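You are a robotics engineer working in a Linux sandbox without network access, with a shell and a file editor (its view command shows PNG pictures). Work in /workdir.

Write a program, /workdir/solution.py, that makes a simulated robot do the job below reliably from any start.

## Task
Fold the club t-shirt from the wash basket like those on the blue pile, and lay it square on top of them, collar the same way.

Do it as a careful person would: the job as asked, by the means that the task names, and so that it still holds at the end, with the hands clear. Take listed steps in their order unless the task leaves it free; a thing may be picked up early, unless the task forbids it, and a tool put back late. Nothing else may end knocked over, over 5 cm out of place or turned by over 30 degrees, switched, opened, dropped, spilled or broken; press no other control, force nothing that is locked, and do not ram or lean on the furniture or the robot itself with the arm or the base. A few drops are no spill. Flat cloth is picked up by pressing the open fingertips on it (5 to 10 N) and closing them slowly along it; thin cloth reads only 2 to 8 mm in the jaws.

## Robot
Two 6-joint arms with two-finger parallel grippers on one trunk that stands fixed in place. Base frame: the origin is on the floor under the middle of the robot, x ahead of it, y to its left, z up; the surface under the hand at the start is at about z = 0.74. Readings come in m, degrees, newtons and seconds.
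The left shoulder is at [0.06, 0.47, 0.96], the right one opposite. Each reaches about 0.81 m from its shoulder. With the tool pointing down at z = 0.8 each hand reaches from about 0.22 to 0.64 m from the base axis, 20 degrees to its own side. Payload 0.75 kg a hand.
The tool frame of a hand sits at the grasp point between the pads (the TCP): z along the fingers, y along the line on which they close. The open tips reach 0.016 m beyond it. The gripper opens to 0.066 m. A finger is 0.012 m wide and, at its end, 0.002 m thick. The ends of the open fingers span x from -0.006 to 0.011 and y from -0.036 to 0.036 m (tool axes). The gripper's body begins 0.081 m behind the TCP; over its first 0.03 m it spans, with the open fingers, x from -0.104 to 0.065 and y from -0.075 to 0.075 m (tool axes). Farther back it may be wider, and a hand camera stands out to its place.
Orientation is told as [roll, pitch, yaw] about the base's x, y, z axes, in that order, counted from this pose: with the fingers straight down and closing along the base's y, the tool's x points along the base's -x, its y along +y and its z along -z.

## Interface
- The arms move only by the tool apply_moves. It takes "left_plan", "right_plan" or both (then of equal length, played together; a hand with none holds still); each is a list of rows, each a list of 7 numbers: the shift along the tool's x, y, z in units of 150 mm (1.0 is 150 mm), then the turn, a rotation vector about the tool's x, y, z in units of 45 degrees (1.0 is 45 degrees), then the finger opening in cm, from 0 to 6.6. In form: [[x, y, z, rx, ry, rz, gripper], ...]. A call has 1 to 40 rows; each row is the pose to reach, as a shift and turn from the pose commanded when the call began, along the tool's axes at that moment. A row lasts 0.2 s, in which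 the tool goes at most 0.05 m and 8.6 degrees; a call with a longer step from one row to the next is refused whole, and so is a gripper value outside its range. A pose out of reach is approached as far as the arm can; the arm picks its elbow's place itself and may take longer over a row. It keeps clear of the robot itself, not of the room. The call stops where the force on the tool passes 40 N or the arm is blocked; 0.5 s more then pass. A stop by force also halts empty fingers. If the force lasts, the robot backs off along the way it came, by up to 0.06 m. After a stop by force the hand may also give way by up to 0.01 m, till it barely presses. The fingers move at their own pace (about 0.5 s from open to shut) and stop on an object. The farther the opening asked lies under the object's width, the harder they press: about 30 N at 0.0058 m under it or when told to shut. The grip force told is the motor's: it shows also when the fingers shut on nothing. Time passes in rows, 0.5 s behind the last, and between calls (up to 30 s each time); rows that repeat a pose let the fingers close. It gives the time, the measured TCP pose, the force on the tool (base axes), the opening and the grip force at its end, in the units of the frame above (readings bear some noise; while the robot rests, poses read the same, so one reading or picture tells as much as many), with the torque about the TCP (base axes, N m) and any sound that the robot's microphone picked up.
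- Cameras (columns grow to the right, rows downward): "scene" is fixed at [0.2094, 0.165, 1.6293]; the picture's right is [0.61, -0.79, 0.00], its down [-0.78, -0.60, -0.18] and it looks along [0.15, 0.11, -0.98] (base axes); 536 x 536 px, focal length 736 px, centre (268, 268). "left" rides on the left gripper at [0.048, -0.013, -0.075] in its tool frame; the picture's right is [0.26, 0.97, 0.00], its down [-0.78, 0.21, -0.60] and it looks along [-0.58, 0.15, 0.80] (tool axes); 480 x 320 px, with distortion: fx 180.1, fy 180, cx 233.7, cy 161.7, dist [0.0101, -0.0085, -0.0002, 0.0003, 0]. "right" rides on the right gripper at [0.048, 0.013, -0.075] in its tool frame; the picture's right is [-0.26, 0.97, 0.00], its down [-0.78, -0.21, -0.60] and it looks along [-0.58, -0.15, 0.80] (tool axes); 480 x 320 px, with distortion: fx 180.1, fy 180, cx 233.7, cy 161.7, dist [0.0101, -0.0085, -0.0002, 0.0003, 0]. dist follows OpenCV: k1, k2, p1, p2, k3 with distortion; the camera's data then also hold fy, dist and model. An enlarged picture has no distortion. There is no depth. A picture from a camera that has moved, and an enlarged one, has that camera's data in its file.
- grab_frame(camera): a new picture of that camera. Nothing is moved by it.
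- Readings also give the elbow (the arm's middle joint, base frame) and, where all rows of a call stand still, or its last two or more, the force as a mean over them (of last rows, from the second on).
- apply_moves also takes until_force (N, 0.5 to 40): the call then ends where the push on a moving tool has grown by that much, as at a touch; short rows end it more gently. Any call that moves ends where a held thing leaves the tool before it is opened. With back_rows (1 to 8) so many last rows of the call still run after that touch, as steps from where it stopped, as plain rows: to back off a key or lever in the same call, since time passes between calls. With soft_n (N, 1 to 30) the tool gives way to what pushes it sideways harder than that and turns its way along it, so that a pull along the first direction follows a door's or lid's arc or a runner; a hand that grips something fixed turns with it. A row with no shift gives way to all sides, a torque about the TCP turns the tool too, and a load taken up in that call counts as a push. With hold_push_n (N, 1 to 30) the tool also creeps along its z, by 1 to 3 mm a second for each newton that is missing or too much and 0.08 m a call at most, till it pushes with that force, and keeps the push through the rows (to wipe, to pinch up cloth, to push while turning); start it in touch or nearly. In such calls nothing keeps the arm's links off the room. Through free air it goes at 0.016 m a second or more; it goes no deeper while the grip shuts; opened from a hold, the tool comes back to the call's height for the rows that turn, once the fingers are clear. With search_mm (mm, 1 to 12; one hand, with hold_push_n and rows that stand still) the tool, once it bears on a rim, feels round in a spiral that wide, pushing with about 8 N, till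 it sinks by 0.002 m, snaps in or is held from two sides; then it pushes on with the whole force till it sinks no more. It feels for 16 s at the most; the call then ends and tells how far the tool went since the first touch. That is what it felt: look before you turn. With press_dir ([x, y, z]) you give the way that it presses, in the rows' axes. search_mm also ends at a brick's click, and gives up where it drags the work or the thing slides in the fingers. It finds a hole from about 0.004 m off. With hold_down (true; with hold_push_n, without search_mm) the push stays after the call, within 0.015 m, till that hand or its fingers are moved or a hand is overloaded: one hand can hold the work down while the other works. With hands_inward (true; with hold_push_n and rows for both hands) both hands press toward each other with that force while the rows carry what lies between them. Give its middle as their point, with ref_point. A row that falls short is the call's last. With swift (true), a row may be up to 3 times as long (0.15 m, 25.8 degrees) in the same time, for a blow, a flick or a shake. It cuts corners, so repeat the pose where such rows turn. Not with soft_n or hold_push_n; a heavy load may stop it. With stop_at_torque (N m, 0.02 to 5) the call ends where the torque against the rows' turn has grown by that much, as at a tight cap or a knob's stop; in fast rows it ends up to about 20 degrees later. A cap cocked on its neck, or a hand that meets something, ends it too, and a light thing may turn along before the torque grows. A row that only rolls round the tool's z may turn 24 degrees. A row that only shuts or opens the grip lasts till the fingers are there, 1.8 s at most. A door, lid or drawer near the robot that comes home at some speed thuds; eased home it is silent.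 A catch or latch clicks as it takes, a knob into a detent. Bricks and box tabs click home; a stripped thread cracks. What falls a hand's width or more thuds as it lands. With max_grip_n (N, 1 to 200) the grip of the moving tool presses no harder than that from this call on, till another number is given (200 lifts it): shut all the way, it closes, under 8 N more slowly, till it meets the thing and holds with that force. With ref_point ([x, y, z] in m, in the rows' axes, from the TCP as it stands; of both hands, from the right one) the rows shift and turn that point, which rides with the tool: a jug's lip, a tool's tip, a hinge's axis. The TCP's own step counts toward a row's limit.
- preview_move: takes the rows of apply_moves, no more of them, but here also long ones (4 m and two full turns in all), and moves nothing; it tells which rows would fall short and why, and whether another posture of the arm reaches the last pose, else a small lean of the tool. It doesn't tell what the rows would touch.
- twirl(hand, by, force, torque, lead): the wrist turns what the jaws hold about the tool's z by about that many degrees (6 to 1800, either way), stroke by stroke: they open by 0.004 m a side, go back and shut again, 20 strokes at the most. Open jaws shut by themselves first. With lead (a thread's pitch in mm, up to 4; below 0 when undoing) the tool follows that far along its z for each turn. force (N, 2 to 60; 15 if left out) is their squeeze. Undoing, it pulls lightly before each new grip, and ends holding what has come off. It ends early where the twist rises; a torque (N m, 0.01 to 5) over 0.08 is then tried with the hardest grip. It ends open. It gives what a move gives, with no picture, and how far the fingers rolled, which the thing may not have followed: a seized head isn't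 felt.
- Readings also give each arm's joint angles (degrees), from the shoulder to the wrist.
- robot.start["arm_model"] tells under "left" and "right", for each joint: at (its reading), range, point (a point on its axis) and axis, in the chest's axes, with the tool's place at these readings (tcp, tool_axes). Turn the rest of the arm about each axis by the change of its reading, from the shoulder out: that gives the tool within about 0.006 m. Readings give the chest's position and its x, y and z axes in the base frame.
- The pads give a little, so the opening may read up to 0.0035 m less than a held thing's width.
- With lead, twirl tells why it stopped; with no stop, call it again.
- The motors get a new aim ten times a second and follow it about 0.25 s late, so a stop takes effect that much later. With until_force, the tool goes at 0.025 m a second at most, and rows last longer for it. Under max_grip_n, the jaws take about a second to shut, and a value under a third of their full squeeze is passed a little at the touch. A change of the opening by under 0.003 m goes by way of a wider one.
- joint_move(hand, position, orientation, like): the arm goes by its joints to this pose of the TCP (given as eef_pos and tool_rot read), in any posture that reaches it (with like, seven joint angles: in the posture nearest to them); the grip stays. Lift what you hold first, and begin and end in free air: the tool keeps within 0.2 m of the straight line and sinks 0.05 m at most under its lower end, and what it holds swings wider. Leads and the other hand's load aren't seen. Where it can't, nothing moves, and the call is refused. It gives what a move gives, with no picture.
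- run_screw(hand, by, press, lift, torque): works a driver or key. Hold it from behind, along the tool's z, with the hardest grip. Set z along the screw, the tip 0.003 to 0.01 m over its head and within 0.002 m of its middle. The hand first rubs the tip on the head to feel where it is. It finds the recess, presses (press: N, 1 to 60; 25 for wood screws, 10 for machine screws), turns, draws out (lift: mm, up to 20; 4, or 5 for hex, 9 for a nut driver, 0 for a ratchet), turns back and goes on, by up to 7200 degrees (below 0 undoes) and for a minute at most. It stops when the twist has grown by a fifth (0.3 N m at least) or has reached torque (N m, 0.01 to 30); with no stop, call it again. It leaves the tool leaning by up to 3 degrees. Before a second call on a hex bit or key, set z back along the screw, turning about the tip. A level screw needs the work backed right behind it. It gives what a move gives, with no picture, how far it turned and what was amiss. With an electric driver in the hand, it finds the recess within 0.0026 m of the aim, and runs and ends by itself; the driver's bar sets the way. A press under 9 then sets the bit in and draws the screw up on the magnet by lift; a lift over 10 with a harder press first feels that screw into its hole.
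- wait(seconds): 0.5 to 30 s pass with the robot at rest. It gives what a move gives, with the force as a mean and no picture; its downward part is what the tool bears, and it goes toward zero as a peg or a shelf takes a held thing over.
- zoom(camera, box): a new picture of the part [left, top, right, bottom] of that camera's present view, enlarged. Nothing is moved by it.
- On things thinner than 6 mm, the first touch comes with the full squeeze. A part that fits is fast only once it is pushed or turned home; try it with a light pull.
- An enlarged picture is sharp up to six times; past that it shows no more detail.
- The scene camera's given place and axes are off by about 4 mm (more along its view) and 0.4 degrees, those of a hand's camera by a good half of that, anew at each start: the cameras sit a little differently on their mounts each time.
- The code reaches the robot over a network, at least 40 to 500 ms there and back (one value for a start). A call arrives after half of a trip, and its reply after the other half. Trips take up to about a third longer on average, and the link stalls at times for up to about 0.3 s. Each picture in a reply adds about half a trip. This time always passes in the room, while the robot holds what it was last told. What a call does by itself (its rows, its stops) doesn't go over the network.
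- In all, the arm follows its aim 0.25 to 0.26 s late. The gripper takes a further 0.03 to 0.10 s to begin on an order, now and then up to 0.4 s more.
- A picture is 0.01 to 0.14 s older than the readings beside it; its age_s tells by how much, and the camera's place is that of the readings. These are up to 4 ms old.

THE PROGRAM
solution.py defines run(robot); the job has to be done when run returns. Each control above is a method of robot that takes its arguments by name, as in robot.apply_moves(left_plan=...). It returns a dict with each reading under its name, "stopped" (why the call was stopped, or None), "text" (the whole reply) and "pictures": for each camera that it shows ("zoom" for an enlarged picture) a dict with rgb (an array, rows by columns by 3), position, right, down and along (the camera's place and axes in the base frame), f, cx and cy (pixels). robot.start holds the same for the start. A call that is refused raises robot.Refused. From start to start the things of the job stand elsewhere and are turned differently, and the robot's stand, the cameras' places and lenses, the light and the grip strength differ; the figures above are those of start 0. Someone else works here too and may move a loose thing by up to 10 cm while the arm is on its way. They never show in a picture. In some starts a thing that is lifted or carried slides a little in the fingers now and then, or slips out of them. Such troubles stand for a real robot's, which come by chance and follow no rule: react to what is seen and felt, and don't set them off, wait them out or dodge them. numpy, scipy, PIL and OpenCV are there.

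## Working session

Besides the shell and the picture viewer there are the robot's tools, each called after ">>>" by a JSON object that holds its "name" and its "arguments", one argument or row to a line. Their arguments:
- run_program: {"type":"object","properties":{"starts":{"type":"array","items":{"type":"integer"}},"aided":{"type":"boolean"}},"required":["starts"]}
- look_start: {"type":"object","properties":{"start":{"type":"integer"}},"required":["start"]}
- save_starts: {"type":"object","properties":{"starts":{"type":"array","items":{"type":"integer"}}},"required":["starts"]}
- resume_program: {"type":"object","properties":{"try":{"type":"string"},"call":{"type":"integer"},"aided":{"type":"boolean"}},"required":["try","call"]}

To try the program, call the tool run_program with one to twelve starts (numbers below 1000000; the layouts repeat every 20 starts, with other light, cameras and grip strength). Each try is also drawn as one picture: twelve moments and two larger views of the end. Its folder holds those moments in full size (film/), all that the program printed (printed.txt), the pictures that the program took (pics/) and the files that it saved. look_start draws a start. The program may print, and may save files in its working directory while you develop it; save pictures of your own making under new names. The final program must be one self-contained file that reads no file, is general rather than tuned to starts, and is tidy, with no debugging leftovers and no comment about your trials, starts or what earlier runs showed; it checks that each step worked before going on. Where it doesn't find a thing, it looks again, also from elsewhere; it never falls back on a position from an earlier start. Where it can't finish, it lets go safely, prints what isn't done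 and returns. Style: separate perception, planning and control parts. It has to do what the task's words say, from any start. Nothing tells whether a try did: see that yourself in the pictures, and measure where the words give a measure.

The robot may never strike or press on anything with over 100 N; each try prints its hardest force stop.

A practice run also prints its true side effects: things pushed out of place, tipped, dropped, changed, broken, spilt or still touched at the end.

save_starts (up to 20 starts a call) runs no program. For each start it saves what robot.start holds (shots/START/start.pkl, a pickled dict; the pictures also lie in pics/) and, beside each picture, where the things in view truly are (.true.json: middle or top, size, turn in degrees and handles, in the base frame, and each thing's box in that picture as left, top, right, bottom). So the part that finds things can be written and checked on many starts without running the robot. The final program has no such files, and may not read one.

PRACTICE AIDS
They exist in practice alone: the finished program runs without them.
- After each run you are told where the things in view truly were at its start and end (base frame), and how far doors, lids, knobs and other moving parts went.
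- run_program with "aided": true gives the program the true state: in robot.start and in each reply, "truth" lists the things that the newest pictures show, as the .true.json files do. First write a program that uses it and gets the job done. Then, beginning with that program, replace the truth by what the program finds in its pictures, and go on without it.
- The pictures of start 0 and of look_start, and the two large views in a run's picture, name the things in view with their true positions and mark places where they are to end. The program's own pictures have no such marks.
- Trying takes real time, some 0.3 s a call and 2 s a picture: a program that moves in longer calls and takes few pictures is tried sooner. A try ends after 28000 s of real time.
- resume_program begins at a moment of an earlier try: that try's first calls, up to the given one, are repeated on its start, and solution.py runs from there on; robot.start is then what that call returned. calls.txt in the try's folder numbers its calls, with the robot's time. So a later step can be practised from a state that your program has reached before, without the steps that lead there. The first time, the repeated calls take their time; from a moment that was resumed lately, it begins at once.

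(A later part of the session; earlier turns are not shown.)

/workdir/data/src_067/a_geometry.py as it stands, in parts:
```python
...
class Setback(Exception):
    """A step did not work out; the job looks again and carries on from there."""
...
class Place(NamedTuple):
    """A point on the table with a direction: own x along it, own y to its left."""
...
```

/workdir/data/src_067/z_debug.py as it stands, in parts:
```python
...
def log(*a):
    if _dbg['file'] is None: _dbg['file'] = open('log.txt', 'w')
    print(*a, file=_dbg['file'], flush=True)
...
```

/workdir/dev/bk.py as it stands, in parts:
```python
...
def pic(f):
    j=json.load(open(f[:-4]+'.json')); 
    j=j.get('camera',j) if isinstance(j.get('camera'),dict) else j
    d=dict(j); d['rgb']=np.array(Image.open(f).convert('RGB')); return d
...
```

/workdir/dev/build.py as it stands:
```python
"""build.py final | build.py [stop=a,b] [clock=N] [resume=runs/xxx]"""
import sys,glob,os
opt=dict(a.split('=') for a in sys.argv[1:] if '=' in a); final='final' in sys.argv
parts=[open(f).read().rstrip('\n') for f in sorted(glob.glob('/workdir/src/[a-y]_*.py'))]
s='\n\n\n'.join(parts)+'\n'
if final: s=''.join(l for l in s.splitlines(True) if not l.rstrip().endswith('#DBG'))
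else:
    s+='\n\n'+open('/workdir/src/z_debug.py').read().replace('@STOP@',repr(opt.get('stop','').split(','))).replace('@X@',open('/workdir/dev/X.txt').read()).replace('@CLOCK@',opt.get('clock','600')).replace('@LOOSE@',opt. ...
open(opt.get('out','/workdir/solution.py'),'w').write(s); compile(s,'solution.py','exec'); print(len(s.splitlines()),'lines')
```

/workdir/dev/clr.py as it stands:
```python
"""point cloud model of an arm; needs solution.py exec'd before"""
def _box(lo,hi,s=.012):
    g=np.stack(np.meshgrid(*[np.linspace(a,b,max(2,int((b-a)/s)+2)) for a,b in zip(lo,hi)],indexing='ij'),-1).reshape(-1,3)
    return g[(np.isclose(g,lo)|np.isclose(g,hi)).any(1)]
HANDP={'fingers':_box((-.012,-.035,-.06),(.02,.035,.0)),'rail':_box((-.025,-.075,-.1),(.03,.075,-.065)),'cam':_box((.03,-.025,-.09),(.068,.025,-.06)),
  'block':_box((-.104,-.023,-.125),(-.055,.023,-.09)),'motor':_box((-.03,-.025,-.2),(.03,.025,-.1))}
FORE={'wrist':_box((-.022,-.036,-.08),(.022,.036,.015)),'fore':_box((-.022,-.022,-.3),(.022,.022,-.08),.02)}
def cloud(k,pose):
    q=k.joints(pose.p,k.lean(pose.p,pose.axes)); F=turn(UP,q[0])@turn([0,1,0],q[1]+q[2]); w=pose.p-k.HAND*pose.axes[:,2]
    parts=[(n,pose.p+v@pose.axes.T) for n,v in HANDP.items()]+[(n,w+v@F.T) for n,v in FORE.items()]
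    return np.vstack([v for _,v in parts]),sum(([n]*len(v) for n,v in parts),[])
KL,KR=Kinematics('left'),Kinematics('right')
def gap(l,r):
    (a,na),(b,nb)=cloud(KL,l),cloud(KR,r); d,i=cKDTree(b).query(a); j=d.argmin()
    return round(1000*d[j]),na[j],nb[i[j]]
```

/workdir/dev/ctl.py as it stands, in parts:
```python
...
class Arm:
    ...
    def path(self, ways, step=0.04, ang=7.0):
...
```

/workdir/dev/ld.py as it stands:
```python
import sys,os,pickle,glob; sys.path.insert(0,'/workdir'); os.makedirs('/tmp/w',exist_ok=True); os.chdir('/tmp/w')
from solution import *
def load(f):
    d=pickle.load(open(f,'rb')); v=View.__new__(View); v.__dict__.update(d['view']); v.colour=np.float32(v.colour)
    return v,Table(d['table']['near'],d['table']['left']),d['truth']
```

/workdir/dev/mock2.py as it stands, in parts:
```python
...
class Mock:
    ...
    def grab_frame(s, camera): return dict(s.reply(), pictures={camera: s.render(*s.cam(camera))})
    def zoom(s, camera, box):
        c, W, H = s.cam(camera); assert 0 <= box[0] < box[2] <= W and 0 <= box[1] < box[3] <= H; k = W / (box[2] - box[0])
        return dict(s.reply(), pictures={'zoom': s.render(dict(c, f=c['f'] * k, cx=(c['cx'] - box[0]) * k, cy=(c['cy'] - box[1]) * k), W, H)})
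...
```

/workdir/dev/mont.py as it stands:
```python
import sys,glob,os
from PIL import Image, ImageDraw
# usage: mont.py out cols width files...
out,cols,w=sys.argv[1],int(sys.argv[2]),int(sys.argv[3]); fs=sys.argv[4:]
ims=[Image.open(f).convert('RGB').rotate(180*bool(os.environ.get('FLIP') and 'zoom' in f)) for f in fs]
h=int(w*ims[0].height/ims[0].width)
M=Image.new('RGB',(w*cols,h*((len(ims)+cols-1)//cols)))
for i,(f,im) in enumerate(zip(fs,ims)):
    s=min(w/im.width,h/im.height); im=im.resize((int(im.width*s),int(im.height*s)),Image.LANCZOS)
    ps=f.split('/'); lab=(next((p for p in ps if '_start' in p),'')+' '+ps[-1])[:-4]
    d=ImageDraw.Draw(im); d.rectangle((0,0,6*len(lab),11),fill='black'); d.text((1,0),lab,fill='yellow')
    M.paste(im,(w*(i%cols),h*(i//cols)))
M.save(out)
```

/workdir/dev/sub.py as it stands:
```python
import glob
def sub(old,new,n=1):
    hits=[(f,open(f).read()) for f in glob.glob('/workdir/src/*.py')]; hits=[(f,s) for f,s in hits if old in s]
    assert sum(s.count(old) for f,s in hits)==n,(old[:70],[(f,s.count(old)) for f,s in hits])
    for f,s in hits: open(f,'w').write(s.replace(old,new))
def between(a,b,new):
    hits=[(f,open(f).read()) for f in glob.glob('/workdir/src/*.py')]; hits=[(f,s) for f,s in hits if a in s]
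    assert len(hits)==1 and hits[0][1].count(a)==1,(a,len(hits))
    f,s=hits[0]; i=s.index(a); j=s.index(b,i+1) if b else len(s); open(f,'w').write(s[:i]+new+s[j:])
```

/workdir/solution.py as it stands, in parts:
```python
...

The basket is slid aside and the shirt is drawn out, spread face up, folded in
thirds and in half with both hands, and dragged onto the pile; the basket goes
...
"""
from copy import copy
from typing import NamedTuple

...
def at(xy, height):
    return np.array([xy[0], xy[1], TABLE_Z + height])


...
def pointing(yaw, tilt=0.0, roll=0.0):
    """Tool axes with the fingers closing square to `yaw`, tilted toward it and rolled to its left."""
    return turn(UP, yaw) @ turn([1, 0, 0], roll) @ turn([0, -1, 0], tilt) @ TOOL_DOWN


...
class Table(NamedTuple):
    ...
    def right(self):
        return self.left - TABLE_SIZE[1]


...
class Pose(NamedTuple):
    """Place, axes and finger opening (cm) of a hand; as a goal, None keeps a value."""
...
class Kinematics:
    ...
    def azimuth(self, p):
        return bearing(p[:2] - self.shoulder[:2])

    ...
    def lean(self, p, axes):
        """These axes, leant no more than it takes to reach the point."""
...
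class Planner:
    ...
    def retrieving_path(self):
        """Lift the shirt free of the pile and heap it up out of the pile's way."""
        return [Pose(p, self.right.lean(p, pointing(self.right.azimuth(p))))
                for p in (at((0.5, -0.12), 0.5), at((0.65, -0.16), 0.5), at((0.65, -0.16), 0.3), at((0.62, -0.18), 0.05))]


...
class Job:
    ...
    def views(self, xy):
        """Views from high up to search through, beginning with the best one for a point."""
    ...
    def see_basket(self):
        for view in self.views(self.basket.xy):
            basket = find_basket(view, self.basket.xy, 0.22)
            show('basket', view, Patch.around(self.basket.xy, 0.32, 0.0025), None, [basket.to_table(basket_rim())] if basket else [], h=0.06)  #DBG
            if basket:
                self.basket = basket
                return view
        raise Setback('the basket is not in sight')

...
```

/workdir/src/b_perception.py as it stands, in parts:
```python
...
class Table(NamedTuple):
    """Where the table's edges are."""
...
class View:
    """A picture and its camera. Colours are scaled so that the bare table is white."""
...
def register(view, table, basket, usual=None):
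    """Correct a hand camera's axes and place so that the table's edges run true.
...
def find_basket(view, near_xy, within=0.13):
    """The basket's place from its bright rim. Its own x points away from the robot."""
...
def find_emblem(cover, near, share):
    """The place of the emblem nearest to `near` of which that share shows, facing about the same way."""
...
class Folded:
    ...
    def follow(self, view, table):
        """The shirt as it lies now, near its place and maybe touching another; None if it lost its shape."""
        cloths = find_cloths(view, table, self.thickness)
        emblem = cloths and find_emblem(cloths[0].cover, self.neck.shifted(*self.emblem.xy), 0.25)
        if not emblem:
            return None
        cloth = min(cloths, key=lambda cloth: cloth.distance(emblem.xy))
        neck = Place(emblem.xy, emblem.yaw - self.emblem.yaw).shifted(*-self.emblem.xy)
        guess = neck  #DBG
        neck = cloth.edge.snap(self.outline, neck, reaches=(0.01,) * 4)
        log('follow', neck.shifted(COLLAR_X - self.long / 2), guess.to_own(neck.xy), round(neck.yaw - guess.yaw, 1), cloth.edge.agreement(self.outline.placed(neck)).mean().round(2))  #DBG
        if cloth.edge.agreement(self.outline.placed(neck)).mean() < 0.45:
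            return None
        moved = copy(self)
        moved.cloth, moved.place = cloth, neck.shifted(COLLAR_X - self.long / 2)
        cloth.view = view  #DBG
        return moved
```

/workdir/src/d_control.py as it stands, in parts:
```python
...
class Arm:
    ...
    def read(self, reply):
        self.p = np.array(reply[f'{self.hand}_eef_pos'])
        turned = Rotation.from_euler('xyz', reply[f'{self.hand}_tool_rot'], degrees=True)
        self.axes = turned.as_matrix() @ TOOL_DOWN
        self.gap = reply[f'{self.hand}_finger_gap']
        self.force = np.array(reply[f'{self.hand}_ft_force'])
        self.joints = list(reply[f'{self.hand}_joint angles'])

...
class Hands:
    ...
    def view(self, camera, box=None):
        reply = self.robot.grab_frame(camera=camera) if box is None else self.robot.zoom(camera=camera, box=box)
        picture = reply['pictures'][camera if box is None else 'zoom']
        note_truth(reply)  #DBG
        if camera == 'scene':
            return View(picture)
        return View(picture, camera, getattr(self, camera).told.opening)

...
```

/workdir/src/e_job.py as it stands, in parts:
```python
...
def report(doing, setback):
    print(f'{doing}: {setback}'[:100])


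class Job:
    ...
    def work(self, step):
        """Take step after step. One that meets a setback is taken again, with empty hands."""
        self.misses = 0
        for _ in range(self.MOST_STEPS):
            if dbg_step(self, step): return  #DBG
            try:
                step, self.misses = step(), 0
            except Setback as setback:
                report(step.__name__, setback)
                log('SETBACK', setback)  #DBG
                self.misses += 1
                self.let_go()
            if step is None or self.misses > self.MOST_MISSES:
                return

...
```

```bash
cd /workdir; grep -n "basket\|SETBACK\|END" runs/067_start309/log.txt | cut -c1-150; ls runs/067_start309/*basket*; python3 dev/mont.py /tmp/a.png 4 1200 runs/067_start309/*basket*.png
```

```text
6:basket 0.81 Place(xy=array([0.438, 0.022]), yaw=14)
12:STEP park_basket at 6.0
15:basket 0.53 Place(xy=array([0.44 , 0.024]), yaw=14)
19:STEP park_basket at 23.2
22:basket 0.77 Place(xy=array([ 0.64 , -0.642]), yaw=6)
52:LIE ENDS sc 0.25=0.58-0.34 sp 0.00 yaw -156 up 0 A 0.058|co 0.6 sh 0.2/0.5 sl 0.4/0.5|fl 0.1/0.1 he 0.0/0.0 TRUE [[0.297, 0.143, 0.775], [0.217, -0
115:LIE ENDS sc 0.28=0.58-0.41 sp 0.00 yaw -7 up 1 A 0.054|co 0.7 sh 0.6/0.8 sl 0.1/0.4|fl 0.2/0.0 he 0.0/0.0 TRUE [[0.326, -0.115, 0.741], [0.382, -0
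141:LIE ENDS sc 0.98=0.89-0.02 sp 0.00 yaw -165 up 1 A 0.098|co 0.0 sh 0.0/0.0 sl 0.6/0.7|fl 0.8/1.0 he 0.7/1.0 TRUE [[0.491, 0.041, 0.742], [0.611, -
214:SETBACK stopped in row 3 (right hand): the arm was blocked (hand on the robot's body); the commanded pose is now the measured one
371:LIE ENDS sc -0.11=0.43-0.55 sp 0.00 yaw -1 up 0 A 0.060|co 0.7 sh 0.8/0.7 sl 0.3/0.5|fl 0.0/0.0 he 0.0/0.0 TRUE [[0.345, -0.077, 0.744], [0.348, 0
440:LIE ENDS sc 0.27=0.53-0.32 sp 0.03 yaw 168 up 1 A 0.063|co 0.0 sh 0.1/0.0 sl 0.5/0.5|fl 0.7/0.1 he 0.1/0.1 TRUE [[0.287, -0.201, 0.765], [0.397, -
465:LIE ENDS sc 0.91=0.91-0.01 sp 0.00 yaw -164 up 1 A 0.100|co 0.0 sh 0.0/0.0 sl 0.8/0.7|fl 1.0/0.9 he 0.9/0.8 TRUE [[0.545, 0.056, 0.742], [0.576, -
856:STEP return_basket at 1006.4
859:basket 0.46 Place(xy=array([ 0.63 , -0.763]), yaw=-36)
865:STEP return_basket at 1027.2
868:basket 0.22 Place(xy=array([0.459, 0.025]), yaw=18)
871:basket 0.25 Place(xy=array([0.453, 0.022]), yaw=18)
874:basket 0.23 Place(xy=array([0.459, 0.025]), yaw=18)
877:basket 0.22 Place(xy=array([0.459, 0.025]), yaw=18)
880:basket 0.11 Place(xy=array([0.648, 0.235]), yaw=2)
883:basket 0.01 Place(xy=array([ 0.66 , -0.104]), yaw=44)
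884:SETBACK the basket is not in sight
885:STEP return_basket at 1043.5
888:basket 0.21 Place(xy=array([0.459, 0.025]), yaw=18)
891:basket 0.24 Place(xy=array([0.453, 0.022]), yaw=18)
894:basket 0.22 Place(xy=array([0.459, 0.025]), yaw=18)
897:basket 0.23 Place(xy=array([0.459, 0.025]), yaw=18)
900:basket 0.08 Place(xy=array([0.651, 0.22 ]), yaw=2)
903:basket 0.01 Place(xy=array([ 0.66 , -0.044]), yaw=20)
904:SETBACK the basket is not in sight
905:STEP return_basket at 1060.7
908:basket 0.22 Place(xy=array([0.459, 0.025]), yaw=18)
911:basket 0.24 Place(xy=array([0.453, 0.022]), yaw=18)
914:basket 0.22 Place(xy=array([0.459, 0.025]), yaw=18)
917:basket 0.22 Place(xy=array([0.456, 0.025]), yaw=18)
920:basket 0.06 Place(xy=array([0.627, 0.235]), yaw=-46)
923:basket 0.01 Place(xy=array([0.618, 0.061]), yaw=0)
924:SETBACK the basket is not in sight
925:STEP return_basket at 1078.3
928:basket 0.24 Place(xy=array([0.459, 0.025]), yaw=18)
931:basket 0.22 Place(xy=array([0.45 , 0.022]), yaw=18)
934:basket 0.21 Place(xy=array([0.459, 0.025]), yaw=18)
937:basket 0.22 Place(xy=array([0.459, 0.025]), yaw=18)
940:basket 0.08 Place(xy=array([0.648, 0.235]), yaw=0)
943:basket 0.01 Place(xy=array([0.66, 0.07]), yaw=20)
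944:SETBACK the basket is not in sight
945:STEP return_basket at 1095.8
948:basket 0.24 Place(xy=array([0.459, 0.025]), yaw=18)
951:basket 0.24 Place(xy=array([0.453, 0.022]), yaw=18)
954:basket 0.22 Place(xy=array([0.459, 0.025]), yaw=18)
957:basket 0.22 Place(xy=array([0.459, 0.025]), yaw=18)
960:basket 0.07 Place(xy=array([0.63 , 0.232]), yaw=-46)
963:basket 0.01 Place(xy=array([ 0.657, -0.125]), yaw=46)
964:SETBACK the basket is not in sight
965:STEP return_basket at 1113.3
968:basket 0.23 Place(xy=array([0.459, 0.025]), yaw=18)
971:basket 0.24 Place(xy=array([0.453, 0.022]), yaw=18)
974:basket 0.21 Place(xy=array([0.459, 0.025]), yaw=18)
977:basket 0.23 Place(xy=array([0.456, 0.025]), yaw=18)
980:basket 0.11 Place(xy=array([0.648, 0.226]), yaw=0)
983:basket 0.01 Place(xy=array([0.66 , 0.058]), yaw=20)
984:SETBACK the basket is not in sight
985:STEP return_basket at 1130.4
988:basket 0.24 Place(xy=array([0.459, 0.025]), yaw=18)
991:basket 0.24 Place(xy=array([0.453, 0.022]), yaw=18)
994:basket 0.21 Place(xy=array([0.459, 0.025]), yaw=18)
997:basket 0.23 Place(xy=array([0.456, 0.025]), yaw=18)
1000:basket 0.07 Place(xy=array([0.648, 0.226]), yaw=2)
1003:basket 0.01 Place(xy=array([ 0.66 , -0.101]), yaw=44)
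1004:SETBACK the basket is not in sight
1005:STEP return_basket at 1147.6
1008:basket 0.23 Place(xy=array([0.453, 0.022]), yaw=18)
1011:basket 0.23 Place(xy=array([0.453, 0.022]), yaw=18)
1014:basket 0.22 Place(xy=array([0.459, 0.025]), yaw=18)
1017:basket 0.22 Place(xy=array([0.456, 0.025]), yaw=18)
1020:basket 0.07 Place(xy=array([0.63 , 0.235]), yaw=-30)
1023:basket 0.01 Place(xy=array([ 0.66 , -0.029]), yaw=46)
1024:SETBACK the basket is not in sight
1025:STEP return_basket at 1164.8
1028:basket 0.24 Place(xy=array([0.459, 0.025]), yaw=18)
1031:basket 0.23 Place(xy=array([0.453, 0.022]), yaw=18)
1034:basket 0.22 Place(xy=array([0.459, 0.025]), yaw=18)
1037:basket 0.22 Place(xy=array([0.459, 0.025]), yaw=18)
1040:basket 0.12 Place(xy=array([0.648, 0.223]), yaw=0)
1043:basket 0.01 Place(xy=array([ 0.66 , -0.032]), yaw=-26)
1044:SETBACK the basket is not in sight
1045:END 1181.7 []
runs/067_start309/d002_basket.png
runs/067_start309/d088_basket.png
runs/067_start309/d089_basket.png
runs/067_start309/d090_basket.png
runs/067_start309/d091_basket.png
runs/067_start309/d092_basket.png
runs/067_start309/d093_basket.png
runs/067_start309/d094_basket.png
runs/067_start309/d095_basket.png
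runs/067_start309/d096_basket.png
runs/067_start309/d097_basket.png
runs/067_start309/d098_basket.png
runs/067_start309/d099_basket.png
runs/067_start309/d100_basket.png
runs/067_start309/d101_basket.png
runs/067_start309/d102_basket.png
runs/067_start309/d103_basket.png
runs/067_start309/d104_basket.png
runs/067_start309/d105_basket.png
runs/067_start309/d106_basket.png
runs/067_start309/d107_basket.png
runs/067_start309/d108_basket.png
runs/067_start309/d109_basket.png
runs/067_start309/d110_basket.png
runs/067_start309/d111_basket.png
runs/067_start309/d112_basket.png
runs/067_start309/d113_basket.png
runs/067_start309/d114_basket.png
runs/067_start309/d115_basket.png
runs/067_start309/d116_basket.png
runs/067_start309/d117_basket.png
runs/067_start309/d118_basket.png
runs/067_start309/d119_basket.png
runs/067_start309/d120_basket.png
runs/067_start309/d121_basket.png
runs/067_start309/d122_basket.png
runs/067_start309/d123_basket.png
runs/067_start309/d124_basket.png
runs/067_start309/d125_basket.png
runs/067_start309/d126_basket.png
runs/067_start309/d127_basket.png
runs/067_start309/d128_basket.png
runs/067_start309/d129_basket.png
runs/067_start309/d130_basket.png
runs/067_start309/d131_basket.png
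runs/067_start309/d132_basket.png
runs/067_start309/d133_basket.png
runs/067_start309/d134_basket.png
runs/067_start309/d135_basket.png
runs/067_start309/d136_basket.png
runs/067_start309/d137_basket.png
runs/067_start309/d138_basket.png
runs/067_start309/d139_basket.png
runs/067_start309/d140_basket.png
runs/067_start309/d141_basket.png
runs/067_start309/d142_basket.png
```

View /tmp/a.png

```text
read_image /tmp/a.png failed: ret.returncode=1, ret.stderr=b'convert: the picture is 4800x16800 pixels; each side may be at most 4096\n'
```

```bash
cd /workdir; cat > /tmp/t.py <<'EOF'
import sys; sys.argv=['x','none']
exec(open('/workdir/dev/bk.py').read())
r='/workdir/runs/067_start309'; L=open(r+'/log.txt').read()
m=re.search(r'Table\(near=([-\d.]+), left=([-\d.]+)',L); T=Table(float(m[1]),float(m[2]))
rs=sorted(glob.glob(r+'/pics/*_right.png'),key=lambda f:int(os.path.basename(f).split('_')[0]))
solution.log=print
for f,xy in ((rs[-55],(.64,-.65)),(rs[-54],(.45,.02)),(rs[-53],(.45,.02))):
    v=View(pic(f),'right',6.6); register(v,T,Place(np.array(xy),0)); print(find_basket(v,np.array(xy),.22))
EOF
python3 -W ignore /tmp/t.py | cut -c1-120;  python3 dev/mont.py /tmp/a.png 3 300 runs/067_start309/d08[89]_basket*.png runs/067_start309/d090_basket.png
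```

```text
register [-3.2 -0.5 -1.4] own [ 0.9  3.4 -0.2] {'near': (149, 0.0, 0.001), 'far': (84, -0.0, 0.002)} [-0.002  0.     0.0
basket 0.6 Place(xy=array([ 0.627, -0.774]), yaw=52)
Place(xy=array([ 0.627, -0.774]), yaw=52)
register [ 0.2 -3.5 -1.7] own [-0.3  3.8  0.3] {'left': (139, -0.0, 0.001), 'far': (179, 0.0, 0.0)} [-0.001 -0.001 -0.00
basket 0.27 Place(xy=array([0.452, 0.016]), yaw=-72)
Place(xy=array([0.452, 0.016]), yaw=-72)
register [ 0.1 -3.8 -1.8] own [-0.3  4.2  0.1] {'near': (196, 0.0, 0.0), 'left': (108, 0.0, 0.001), 'far': (123, -0.0, 0
basket 0.26 Place(xy=array([0.443, 0.013]), yaw=-72)
Place(xy=array([0.443, 0.013]), yaw=-72)
```

View /tmp/a.png

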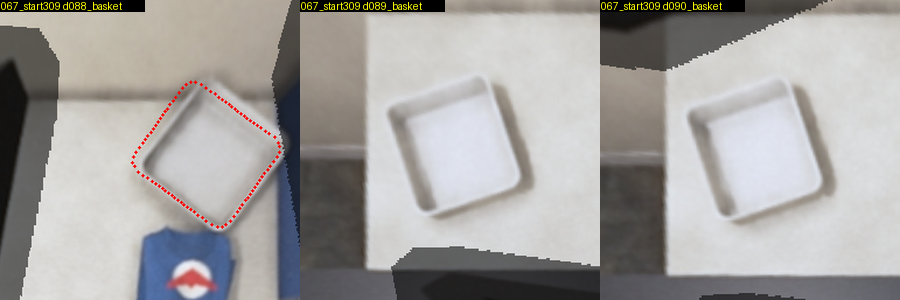

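```bash
cd /workdir/dev; cat > /tmp/p.py <<'EOF'
exec(open('sub.py').read())
between('The basket is slid aside and the shirt is drawn out', '"""\nfrom copy', '''The basket is slid aside and the shirt is drawn out, spread front up, and folded
in thirds and in half with both hands. Only the right hand reaches the pile, so
the pile is pushed to where both do; the shirt is drawn onto it, and pile and
basket go back to their places.

The file has five parts: geometry, perception, planning, control and the job itself.
''')
sub("""        return [Pose(p, self.right.lean(p, pointing(self.right.azimuth(p))))
                for p in (at((0.5, -0.12), 0.5), at((0.65, -0.16), 0.5), at((0.65, -0.16), 0.3), at((0.62, -0.18), 0.05))]""",
"""        stops = at((0.5, -0.12), 0.5), at((0.65, -0.16), 0.5), at((0.65, -0.16), 0.3), at((0.62, -0.18), 0.05)
        return [Pose(p, self.right.lean(p, pointing(self.right.azimuth(p)))) for p in stops]""")
sub("""        for view in self.views(self.basket.xy):
            basket = find_basket(view, self.basket.xy, 0.22)
""", """        \"\"\"Find the basket near where it should be; the more often that failed, the farther round it.\"\"\"
        for view in self.views(self.basket.xy):
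            basket = find_basket(view, self.basket.xy, min(0.22 + 0.15 * self.misses, 0.7))
""")
sub("""                self.basket = basket
                return view
""", """                self.basket = basket
                return
""")
EOF
python3 -c "exec(open('/tmp/p.py').read())"; cd ..; python3 dev/build.py final; cat > dev/lint.py <<'EOF'
import ast,re,collections
src=open('/workdir/solution.py').read(); t=ast.parse(src)
use=collections.Counter()
for n in ast.walk(t):
    if isinstance(n,ast.Name) and isinstance(n.ctx,ast.Load): use[n.id]+=1
    if isinstance(n,ast.Attribute) and isinstance(n.ctx,ast.Load): use[n.attr]+=1
for n in ast.walk(t):
    if isinstance(n,(ast.FunctionDef,ast.ClassDef)) and not use[n.name] and not n.name.startswith('__'): print('unused def',n.name,n.lineno)
    if isinstance(n,ast.Name) and isinstance(n.ctx,ast.Store) and not use[n.id] and n.id!='_': print('unused name',n.id,n.lineno)
    if isinstance(n,ast.Attribute) and isinstance(n.ctx,ast.Store) and not use[n.attr]: print('unused attr',n.attr,n.lineno)
    if isinstance(n,ast.FunctionDef):
        loc={m.id for m in ast.walk(n) if isinstance(m,ast.Name) and isinstance(m.ctx,ast.Load)}
        for a in n.args.args:
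            if a.arg not in loc and a.arg not in('cls',): print('unused arg',n.name,a.arg)
        for m in ast.walk(n):
            if isinstance(m,ast.Name) and isinstance(m.ctx,ast.Store) and m.id not in loc and m.id!='_': print('unused local',n.name,m.id)
for i,l in enumerate(src.splitlines(),1):
    if len(l)>120: print('long',i,len(l))
    if re.search(r'\blog\(|_dbg|show\(|DBG|truth',l): print('dbg',i,l)
EOF
python3 dev/lint.py
```

```text
1918 lines
```

```bash
cd /workdir/dev; cat > /tmp/p.py <<'EOF'
exec(open('sub.py').read())
sub("""        emblem = cloths and find_emblem(""", """        emblem = cloths and self.emblem and find_emblem(""")
sub("""        reply = self.robot.grab_frame(camera=camera) if box is None else self.robot.zoom(camera=camera, box=box)
""", """        try:
            reply = self.robot.grab_frame(camera=camera) if box is None else self.robot.zoom(camera=camera, box=box)
        except self.robot.Refused as refusal:
            raise Setback(f'a picture was refused: {refusal}') from refusal
""")
sub("""        \"\"\"Take step after step. One that meets a setback is taken again, with empty hands.\"\"\"
""", """        \"\"\"Take step after step. One that meets a setback, or a view that no fit suits, is taken again.\"\"\"
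""")
sub("""            except Setback as setback:
                report(step.__name__, setback)
                log('SETBACK', setback)  #DBG
""", """            except (Setback, ValueError, IndexError, cv2.error) as setback:
                report(step.__name__, setback)
                log('SETBACK', setback, '' if isinstance(setback, Setback) else __import__('traceback').format_exc())  #DBG
""")
EOF
python3 -c "exec(open('/tmp/p.py').read())"; cd ..; python3 dev/build.py clock=1300; timeout 500 python3 -W ignore dev/mock2.py 5 | grep -v close; cp -r src data/src_069; cat dev/sum.py; cat dev/at.py
```

```text
2080 lines
5 state 8 time 361 basket [ 0.006 -0.002] pile [0.001 0.01 ] 0 slip 0.013
import sys,re,glob
for d in sorted(glob.glob(f'/workdir/runs/{sys.argv[1]}_*')):
    out=[]; gaps={}
    def flush():
        if gaps and out: out[-1]+='('+' '.join(f'{h}{g}' for h,g in gaps.items())+')'
        gaps.clear()
    for l in open(d+'/log.txt'):
        w=l.split()
        if l.startswith('LIE'): flush(); out.append(f"{w[1]} {w[3].split('=')[0]} A{re.search(r' A 0([.0-9]+)',l)[1]}")
        elif l.startswith('STEP'):
            flush()
            if w[1] not in ('spread','survey','park_basket','return_basket'): out.append(f'{w[1]}@{float(w[3]):.0f}')
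            step=w[1]
        elif l.startswith('SETBACK'): flush(); out.append('!!'+l[8:60].strip())
        elif l.startswith('END'): flush(); out.append(l.strip())
        elif l.startswith('NOTE'): flush(); out.append(l[5:].strip())
        elif l.startswith('FOLDED') and 'pile' not in l: flush(); out.append(re.sub(r'\s+',' ',l.split('TRUE')[0].split('|',2)[2].replace('|',' ').replace('0.','.')).strip())
        m=re.match(r'\s+[\d.]+ ([lr]) .* gap ([\d.]+)',l)
        if m and float(m[2])<15 and out and 'basket' not in step: gaps.setdefault(m[1],m[2])
    flush(); print('==',d.split('start')[1],' | '.join(out))
import sys,pickle,glob
d=glob.glob(f'/workdir/runs/{sys.argv[1]}*')[0]
calls=[(int(l.split()[0]),float(l.split()[1])) for l in open(d+'/calls.txt') if l.split()[0].isdigit()]
print(d,[(n,c,min(calls,key=lambda k:abs(k[1]-c))[0]) for c,n,*_ in pickle.load(open(d+'/states.pkl','rb'))])
```

>>> {"name": "run_program", "arguments": {
  "starts": [400,401,402,403,404,405,406,407,408,409,410,411],
  "aided": false
}}

```text
start 400: the program ran to its end; ended at 523 s after 378 calls; force stops 0; side effects: none; picture: runs/069_start400/film.png
truly, at the start (base frame, m): blue club t-shirt middle [0.428, 0.219, 0.776], its own corners (two of the hem, then the upper outer ends) [[0.397, 0.19, 0.746], [0.416, 0.246, 0.745], [0.411, 0.309, 0.745], [0.458, 0.166, 0.745]], the middle of its top edge [0.451, 0.279, 0.769], 19% lying open; wash basket middle [0.419, 0.222, 0.77], turned -99.0 degrees
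truly, at the end (base frame, m): blue club t-shirt middle [0.421, -0.586, 0.792], its own corners (two of the hem, then the upper outer ends) [[0.504, -0.559, 0.791], [0.497, -0.627, 0.79], [0.459, -0.547, 0.797], [0.48, -0.624, 0.792]], the middle of its top edge [0.54, -0.583, 0.783], 30% lying open
truly, parts that move: top tool cabinet drawer slides from 0 (shut) to 375 (open) mm: 0 at the start, 0 to 0 on the way, 0 at the end; second tool cabinet drawer slides from 0 (shut) to 375 (open) mm: 0 at the start, 0 to 0 on the way, 0 at the end; third tool cabinet drawer slides from 0 (shut) to 375 (open) mm: 0 at the start, 0 to 0 on the way, 0 at the end

start 401: the program ran to its end; ended at 476 s after 354 calls; force stops 0; side effects: none; picture: runs/069_start401/film.png
truly, at the start (base frame, m): blue club t-shirt middle [0.445, 0.147, 0.776], its own corners (two of the hem, then the upper outer ends) [[0.407, 0.127, 0.746], [0.441, 0.176, 0.745], [0.453, 0.238, 0.745], [0.46, 0.087, 0.745]], the middle of its top edge [0.483, 0.198, 0.769], 20% lying open; wash basket middle [0.437, 0.152, 0.77], turned -115.0 degrees
truly, at the end (base frame, m): blue club t-shirt middle [0.366, -0.636, 0.793], its own corners (two of the hem, then the upper outer ends) [[0.426, -0.619, 0.789], [0.433, -0.644, 0.788], [0.422, -0.583, 0.801], [0.425, -0.689, 0.792]], the middle of its top edge [0.487, -0.634, 0.784], 28% lying open
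truly, parts that move: top tool cabinet drawer slides from 0 (shut) to 375 (open) mm: 0 at the start, 0 to 0 on the way, 0 at the end; second tool cabinet drawer slides from 0 (shut) to 375 (open) mm: 0 at the start, 0 to 0 on the way, 0 at the end; third tool cabinet drawer slides from 0 (shut) to 375 (open) mm: 0 at the start, 0 to 0 on the way, 0 at the end

start 402: the program ran to its end; ended at 924 s after 524 calls; force stops 1, the hardest at 40 N; side effects: none; picture: runs/069_start402/film.png
truly, at the start (base frame, m): blue club t-shirt middle [0.466, -0.097, 0.776], its own corners (two of the hem, then the upper outer ends) [[0.449, -0.137, 0.746], [0.445, -0.078, 0.745], [0.414, -0.022, 0.745], [0.515, -0.134, 0.745]], the middle of its top edge [0.463, -0.033, 0.769], 20% lying open; wash basket middle [0.456, -0.099, 0.77], turned -75.0 degrees
truly, at the end (base frame, m): blue club t-shirt middle [0.392, -0.892, 0.791], its own corners (two of the hem, then the upper outer ends) [[0.467, -0.863, 0.788], [0.471, -0.951, 0.785], [0.428, -0.844, 0.795], [0.451, -0.925, 0.79]], the middle of its top edge [0.515, -0.905, 0.783], 31% lying open
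truly, parts that move: top tool cabinet drawer slides from 0 (shut) to 375 (open) mm: 0 at the start, 0 to 0 on the way, 0 at the end; second tool cabinet drawer slides from 0 (shut) to 375 (open) mm: 0 at the start, 0 to 0 on the way, 0 at the end; third tool cabinet drawer slides from 0 (shut) to 375 (open) mm: 0 at the start, 0 to 0 on the way, 0 at the end
fetch_pile: stopped in row 2 (right hand): the force on the tool passed its limit at 40 N (the readi

start 403: the program ran to its end; ended at 566 s after 373 calls; force stops 0; side effects: none; picture: runs/069_start403/film.png
truly, at the start (base frame, m): blue club t-shirt middle [0.437, -0.105, 0.776], its own corners (two of the hem, then the upper outer ends) [[0.398, -0.122, 0.746], [0.435, -0.076, 0.745], [0.45, -0.014, 0.745], [0.449, -0.165, 0.745]], the middle of its top edge [0.478, -0.055, 0.769], 20% lying open; wash basket middle [0.429, -0.099, 0.77], turned -118.0 degrees
truly, at the end (base frame, m): blue club t-shirt middle [0.368, -0.833, 0.795], its own corners (two of the hem, then the upper outer ends) [[0.454, -0.84, 0.789], [0.445, -0.884, 0.791], [0.409, -0.775, 0.798], [0.441, -0.869, 0.794]], the middle of its top edge [0.483, -0.823, 0.783], 27% lying open
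truly, parts that move: second tool cabinet drawer slides from 0 (shut) to 375 (open) mm: 0 at the start, 0 to 0 on the way, 0 at the end; third tool cabinet drawer slides from 0 (shut) to 375 (open) mm: 0 at the start, 0 to 0 on the way, 0 at the end

start 404: the program ran to its end; ended at 965 s after 641 calls; force stops 0; side effects: none; picture: runs/069_start404/film.png
truly, at the start (base frame, m): blue club t-shirt middle [0.426, -0.019, 0.776], its own corners (two of the hem, then the upper outer ends) [[0.389, -0.041, 0.746], [0.421, 0.009, 0.745], [0.43, 0.072, 0.745], [0.443, -0.078, 0.745]], the middle of its top edge [0.462, 0.033, 0.769], 19% lying open; wash basket middle [0.417, -0.015, 0.77], turned -112.0 degrees
truly, at the end (base frame, m): blue club t-shirt middle [0.367, -0.778, 0.794], its own corners (two of the hem, then the upper outer ends) [[0.436, -0.732, 0.79], [0.451, -0.814, 0.791], [0.42, -0.747, 0.8], [0.441, -0.807, 0.792]], the middle of its top edge [0.483, -0.776, 0.783], 30% lying open
truly, parts that move: top tool cabinet drawer slides from 0 (shut) to 375 (open) mm: 0 at the start, 0 to 0 on the way, 0 at the end; second tool cabinet drawer slides from 0 (shut) to 375 (open) mm: 0 at the start, 0 to 0 on the way, 0 at the end; third tool cabinet drawer slides from 0 (shut) to 375 (open) mm: 0 at the start, 0 to 0 on the way, 0 at the end
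spread: a pinch came up empty
spread: a pinch came up empty

start 405: the program ran to its end; ended at 476 s after 356 calls; force stops 0; side effects: none; picture: runs/069_start405/film.png
truly, at the start (base frame, m): blue club t-shirt middle [0.411, 0.015, 0.776], its own corners (two of the hem, then the upper outer ends) [[0.379, -0.013, 0.746], [0.4, 0.042, 0.745], [0.397, 0.105, 0.745], [0.439, -0.04, 0.745]], the middle of its top edge [0.436, 0.074, 0.769], 20% lying open; wash basket middle [0.402, 0.018, 0.77], turned -101.0 degrees
truly, at the end (base frame, m): blue club t-shirt middle [0.364, -0.73, 0.792], its own corners (two of the hem, then the upper outer ends) [[0.452, -0.715, 0.792], [0.429, -0.768, 0.79], [0.41, -0.672, 0.796], [0.413, -0.782, 0.792]], the middle of its top edge [0.482, -0.724, 0.783], 29% lying open
truly, parts that move: top tool cabinet drawer slides from 0 (shut) to 375 (open) mm: 0 at the start, 0 to 0 on the way, 0 at the end

start 406: the program ran to its end; ended at 1657 s after 1043 calls; force stops 0; side effects: club pile was pushed out of place; picture: runs/069_start406/film.png
truly, at the start (base frame, m): blue club t-shirt middle [0.43, -0.076, 0.776], its own corners (two of the hem, then the upper outer ends) [[0.417, -0.117, 0.746], [0.407, -0.058, 0.745], [0.371, -0.006, 0.745], [0.483, -0.107, 0.745]], the middle of its top edge [0.421, -0.012, 0.769], 20% lying open; wash basket middle [0.421, -0.078, 0.77], turned -69.0 degrees
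truly, at the end (base frame, m): blue club t-shirt middle [0.371, -0.813, 0.793], its own corners (two of the hem, then the upper outer ends) [[0.433, -0.774, 0.79], [0.457, -0.847, 0.79], [0.405, -0.751, 0.796], [0.447, -0.833, 0.789]], the middle of its top edge [0.483, -0.778, 0.783], 29% lying open
truly, parts that move: top tool cabinet drawer slides from 0 (shut) to 375 (open) mm: 0 at the start, 0 to 0 on the way, 0 at the end
return_basket: the basket is not in sight
return_basket: [ 0.57 -0.83  0.78] is out of reach

start 407: the program ran to its end; ended at 633 s after 455 calls; force stops 0; side effects: none; picture: runs/069_start407/film.png
truly, at the start (base frame, m): blue club t-shirt middle [0.439, -0.086, 0.776], its own corners (two of the hem, then the upper outer ends) [[0.404, -0.111, 0.746], [0.431, -0.059, 0.745], [0.433, 0.005, 0.745], [0.462, -0.143, 0.745]], the middle of its top edge [0.469, -0.03, 0.769], 20% lying open; wash basket middle [0.43, -0.083, 0.77], turned -106.0 degrees
truly, at the end (base frame, m): blue club t-shirt middle [0.436, -0.904, 0.792], its own corners (two of the hem, then the upper outer ends) [[0.52, -0.883, 0.792], [0.503, -0.946, 0.79], [0.492, -0.861, 0.797], [0.499, -0.939, 0.79]], the middle of its top edge [0.554, -0.903, 0.783], 30% lying open
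truly, parts that move: top tool cabinet drawer slides from 0 (shut) to 375 (open) mm: 0 at the start, 0 to 0 on the way, 0 at the end

start 408: the program ran to its end; ended at 188 s after 198 calls; force stops 0; side effects: none; picture: runs/069_start408/film.png
truly, at the start (base frame, m): blue club t-shirt middle [0.451, 0.123, 0.776], its own corners (two of the hem, then the upper outer ends) [[0.437, 0.082, 0.746], [0.428, 0.141, 0.745], [0.393, 0.194, 0.745], [0.503, 0.09, 0.745]], the middle of its top edge [0.443, 0.186, 0.769], 20% lying open; wash basket middle [0.441, 0.121, 0.77], turned -71.0 degrees
truly, at the end (base frame, m): blue club t-shirt middle [0.472, 0.007, 0.775], its own corners (two of the hem, then the upper outer ends) [[0.45, -0.029, 0.746], [0.453, 0.03, 0.745], [0.432, 0.091, 0.746], [0.515, -0.036, 0.745]], the middle of its top edge [0.478, 0.073, 0.766], 20% lying open
looking: the table's edges are not in sight
park_basket: the basket has been moved
park_basket: the basket has been moved
looking: the table's edges are not in sight
looking: the table's edges are not in sight
looking: the table's edges are not in sight
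looking: the table's edges are not in sight
park_basket: the basket is not in sight
looking: the table's edges are not in sight
looking: the table's edges are not in sight
looking: the table's edges are not in sight
looking: the table's edges are not in sight
park_basket: the basket is not in sight
looking: the table's edges are not in sight
looking: the table's edges are not in sight
looking: the table's edges are not in sight
looking: the table's edges are not in sight
park_basket: the basket is not in sight
looking: the table's edges are not in sight
looking: the table's edges are not in sight
looking: the table's edges are not in sight
looking: the table's edges are not in sight
park_basket: the basket is not in sight
looking: the table's edges are not in sight
looking: the table's edges are not in sight
looking: the table's edges are not in sight
looking: the table's edges are not in sight
park_basket: the basket is not in sight
looking: the table's edges are not in sight
looking: the table's edges are not in sight
looking: the table's edges are not in sight
looking: the table's edges are not in sight
park_basket: the basket is not in sight
looking: the table's edges are not in sight
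looking: the table's edges are not in sight
looking: the table's edges are not in sight
looking: the table's edges are not in sight
park_basket: the basket is not in sight
looking: the table's edges are not in sight
looking: the table's edges are not in sight
looking: the table's edges are not in sight
looking: the table's edges are not in sight
park_basket: the basket is not in sight
looking: the table's edges are not in sight
looking: the table's edges are not in sight
looking: the table's edges are not in sight
looking: the table's edges are not in sight
park_basket: the basket is not in sight

start 409: the program ran to its end; ended at 690 s after 410 calls; force stops 1, the hardest at 40 N; side effects: club pile was pushed out of place; picture: runs/069_start409/film.png
truly, at the start (base frame, m): blue club t-shirt middle [0.454, 0.03, 0.776], its own corners (two of the hem, then the upper outer ends) [[0.437, -0.009, 0.746], [0.433, 0.05, 0.745], [0.402, 0.106, 0.745], [0.503, -0.007, 0.745]], the middle of its top edge [0.451, 0.094, 0.769], 20% lying open; wash basket middle [0.445, 0.029, 0.77], turned -75.0 degrees
truly, at the end (base frame, m): blue club t-shirt middle [0.307, -0.711, 0.791], its own corners (two of the hem, then the upper outer ends) [[0.359, -0.68, 0.787], [0.397, -0.736, 0.788], [0.337, -0.648, 0.797], [0.371, -0.733, 0.79]], the middle of its top edge [0.426, -0.674, 0.783], 30% lying open
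truly, parts that move: top tool cabinet drawer slides from 0 (shut) to 375 (open) mm: 0 at the start, 0 to 0 on the way, 0 at the end; second tool cabinet drawer slides from 0 (shut) to 375 (open) mm: 0 at the start, 0 to 0 on the way, 0 at the end
fetch_pile: stopped in row 2 (right hand): the force on the tool passed its limit at 40 N (the readi

start 410: the program ran to its end; ended at 566 s after 390 calls; force stops 0; side effects: none; picture: runs/069_start410/film.png
truly, at the start (base frame, m): blue club t-shirt middle [0.462, 0.105, 0.776], its own corners (two of the hem, then the upper outer ends) [[0.43, 0.076, 0.746], [0.451, 0.132, 0.745], [0.448, 0.195, 0.745], [0.491, 0.05, 0.745]], the middle of its top edge [0.487, 0.164, 0.769], 20% lying open; wash basket middle [0.453, 0.108, 0.77], turned -100.0 degrees
truly, at the end (base frame, m): blue club t-shirt middle [0.402, -0.678, 0.792], its own corners (two of the hem, then the upper outer ends) [[0.463, -0.648, 0.788], [0.44, -0.715, 0.789], [0.466, -0.64, 0.795], [0.463, -0.726, 0.787]], the middle of its top edge [0.537, -0.675, 0.779], 32% lying open
truly, parts that move: top tool cabinet drawer slides from 0 (shut) to 375 (open) mm: 0 at the start, 0 to 0 on the way, 0 at the end; second tool cabinet drawer slides from 0 (shut) to 375 (open) mm: 0 at the start, 0 to 0 on the way, 0 at the end; third tool cabinet drawer slides from 0 (shut) to 375 (open) mm: 0 at the start, 0 to 0 on the way, 0 at the end

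start 411: the program ran to its end; ended at 661 s after 399 calls; force stops 0; side effects: none; picture: runs/069_start411/film.png
truly, at the start (base frame, m): blue club t-shirt middle [0.414, -0.072, 0.776], its own corners (two of the hem, then the upper outer ends) [[0.387, -0.105, 0.746], [0.398, -0.047, 0.745], [0.384, 0.015, 0.745], [0.451, -0.12, 0.745]], the middle of its top edge [0.428, -0.009, 0.769], 20% lying open; wash basket middle [0.404, -0.07, 0.77], turned -90.0 degrees
truly, at the end (base frame, m): blue club t-shirt middle [0.366, -0.828, 0.794], its own corners (two of the hem, then the upper outer ends) [[0.433, -0.81, 0.79], [0.457, -0.847, 0.789], [0.406, -0.782, 0.799], [0.419, -0.877, 0.793]], the middle of its top edge [0.477, -0.827, 0.783], 27% lying open
truly, parts that move: third tool cabinet drawer slides from 0 (shut) to 375 (open) mm: 0 at the start, 0 to 0 on the way, 0 at the end
```

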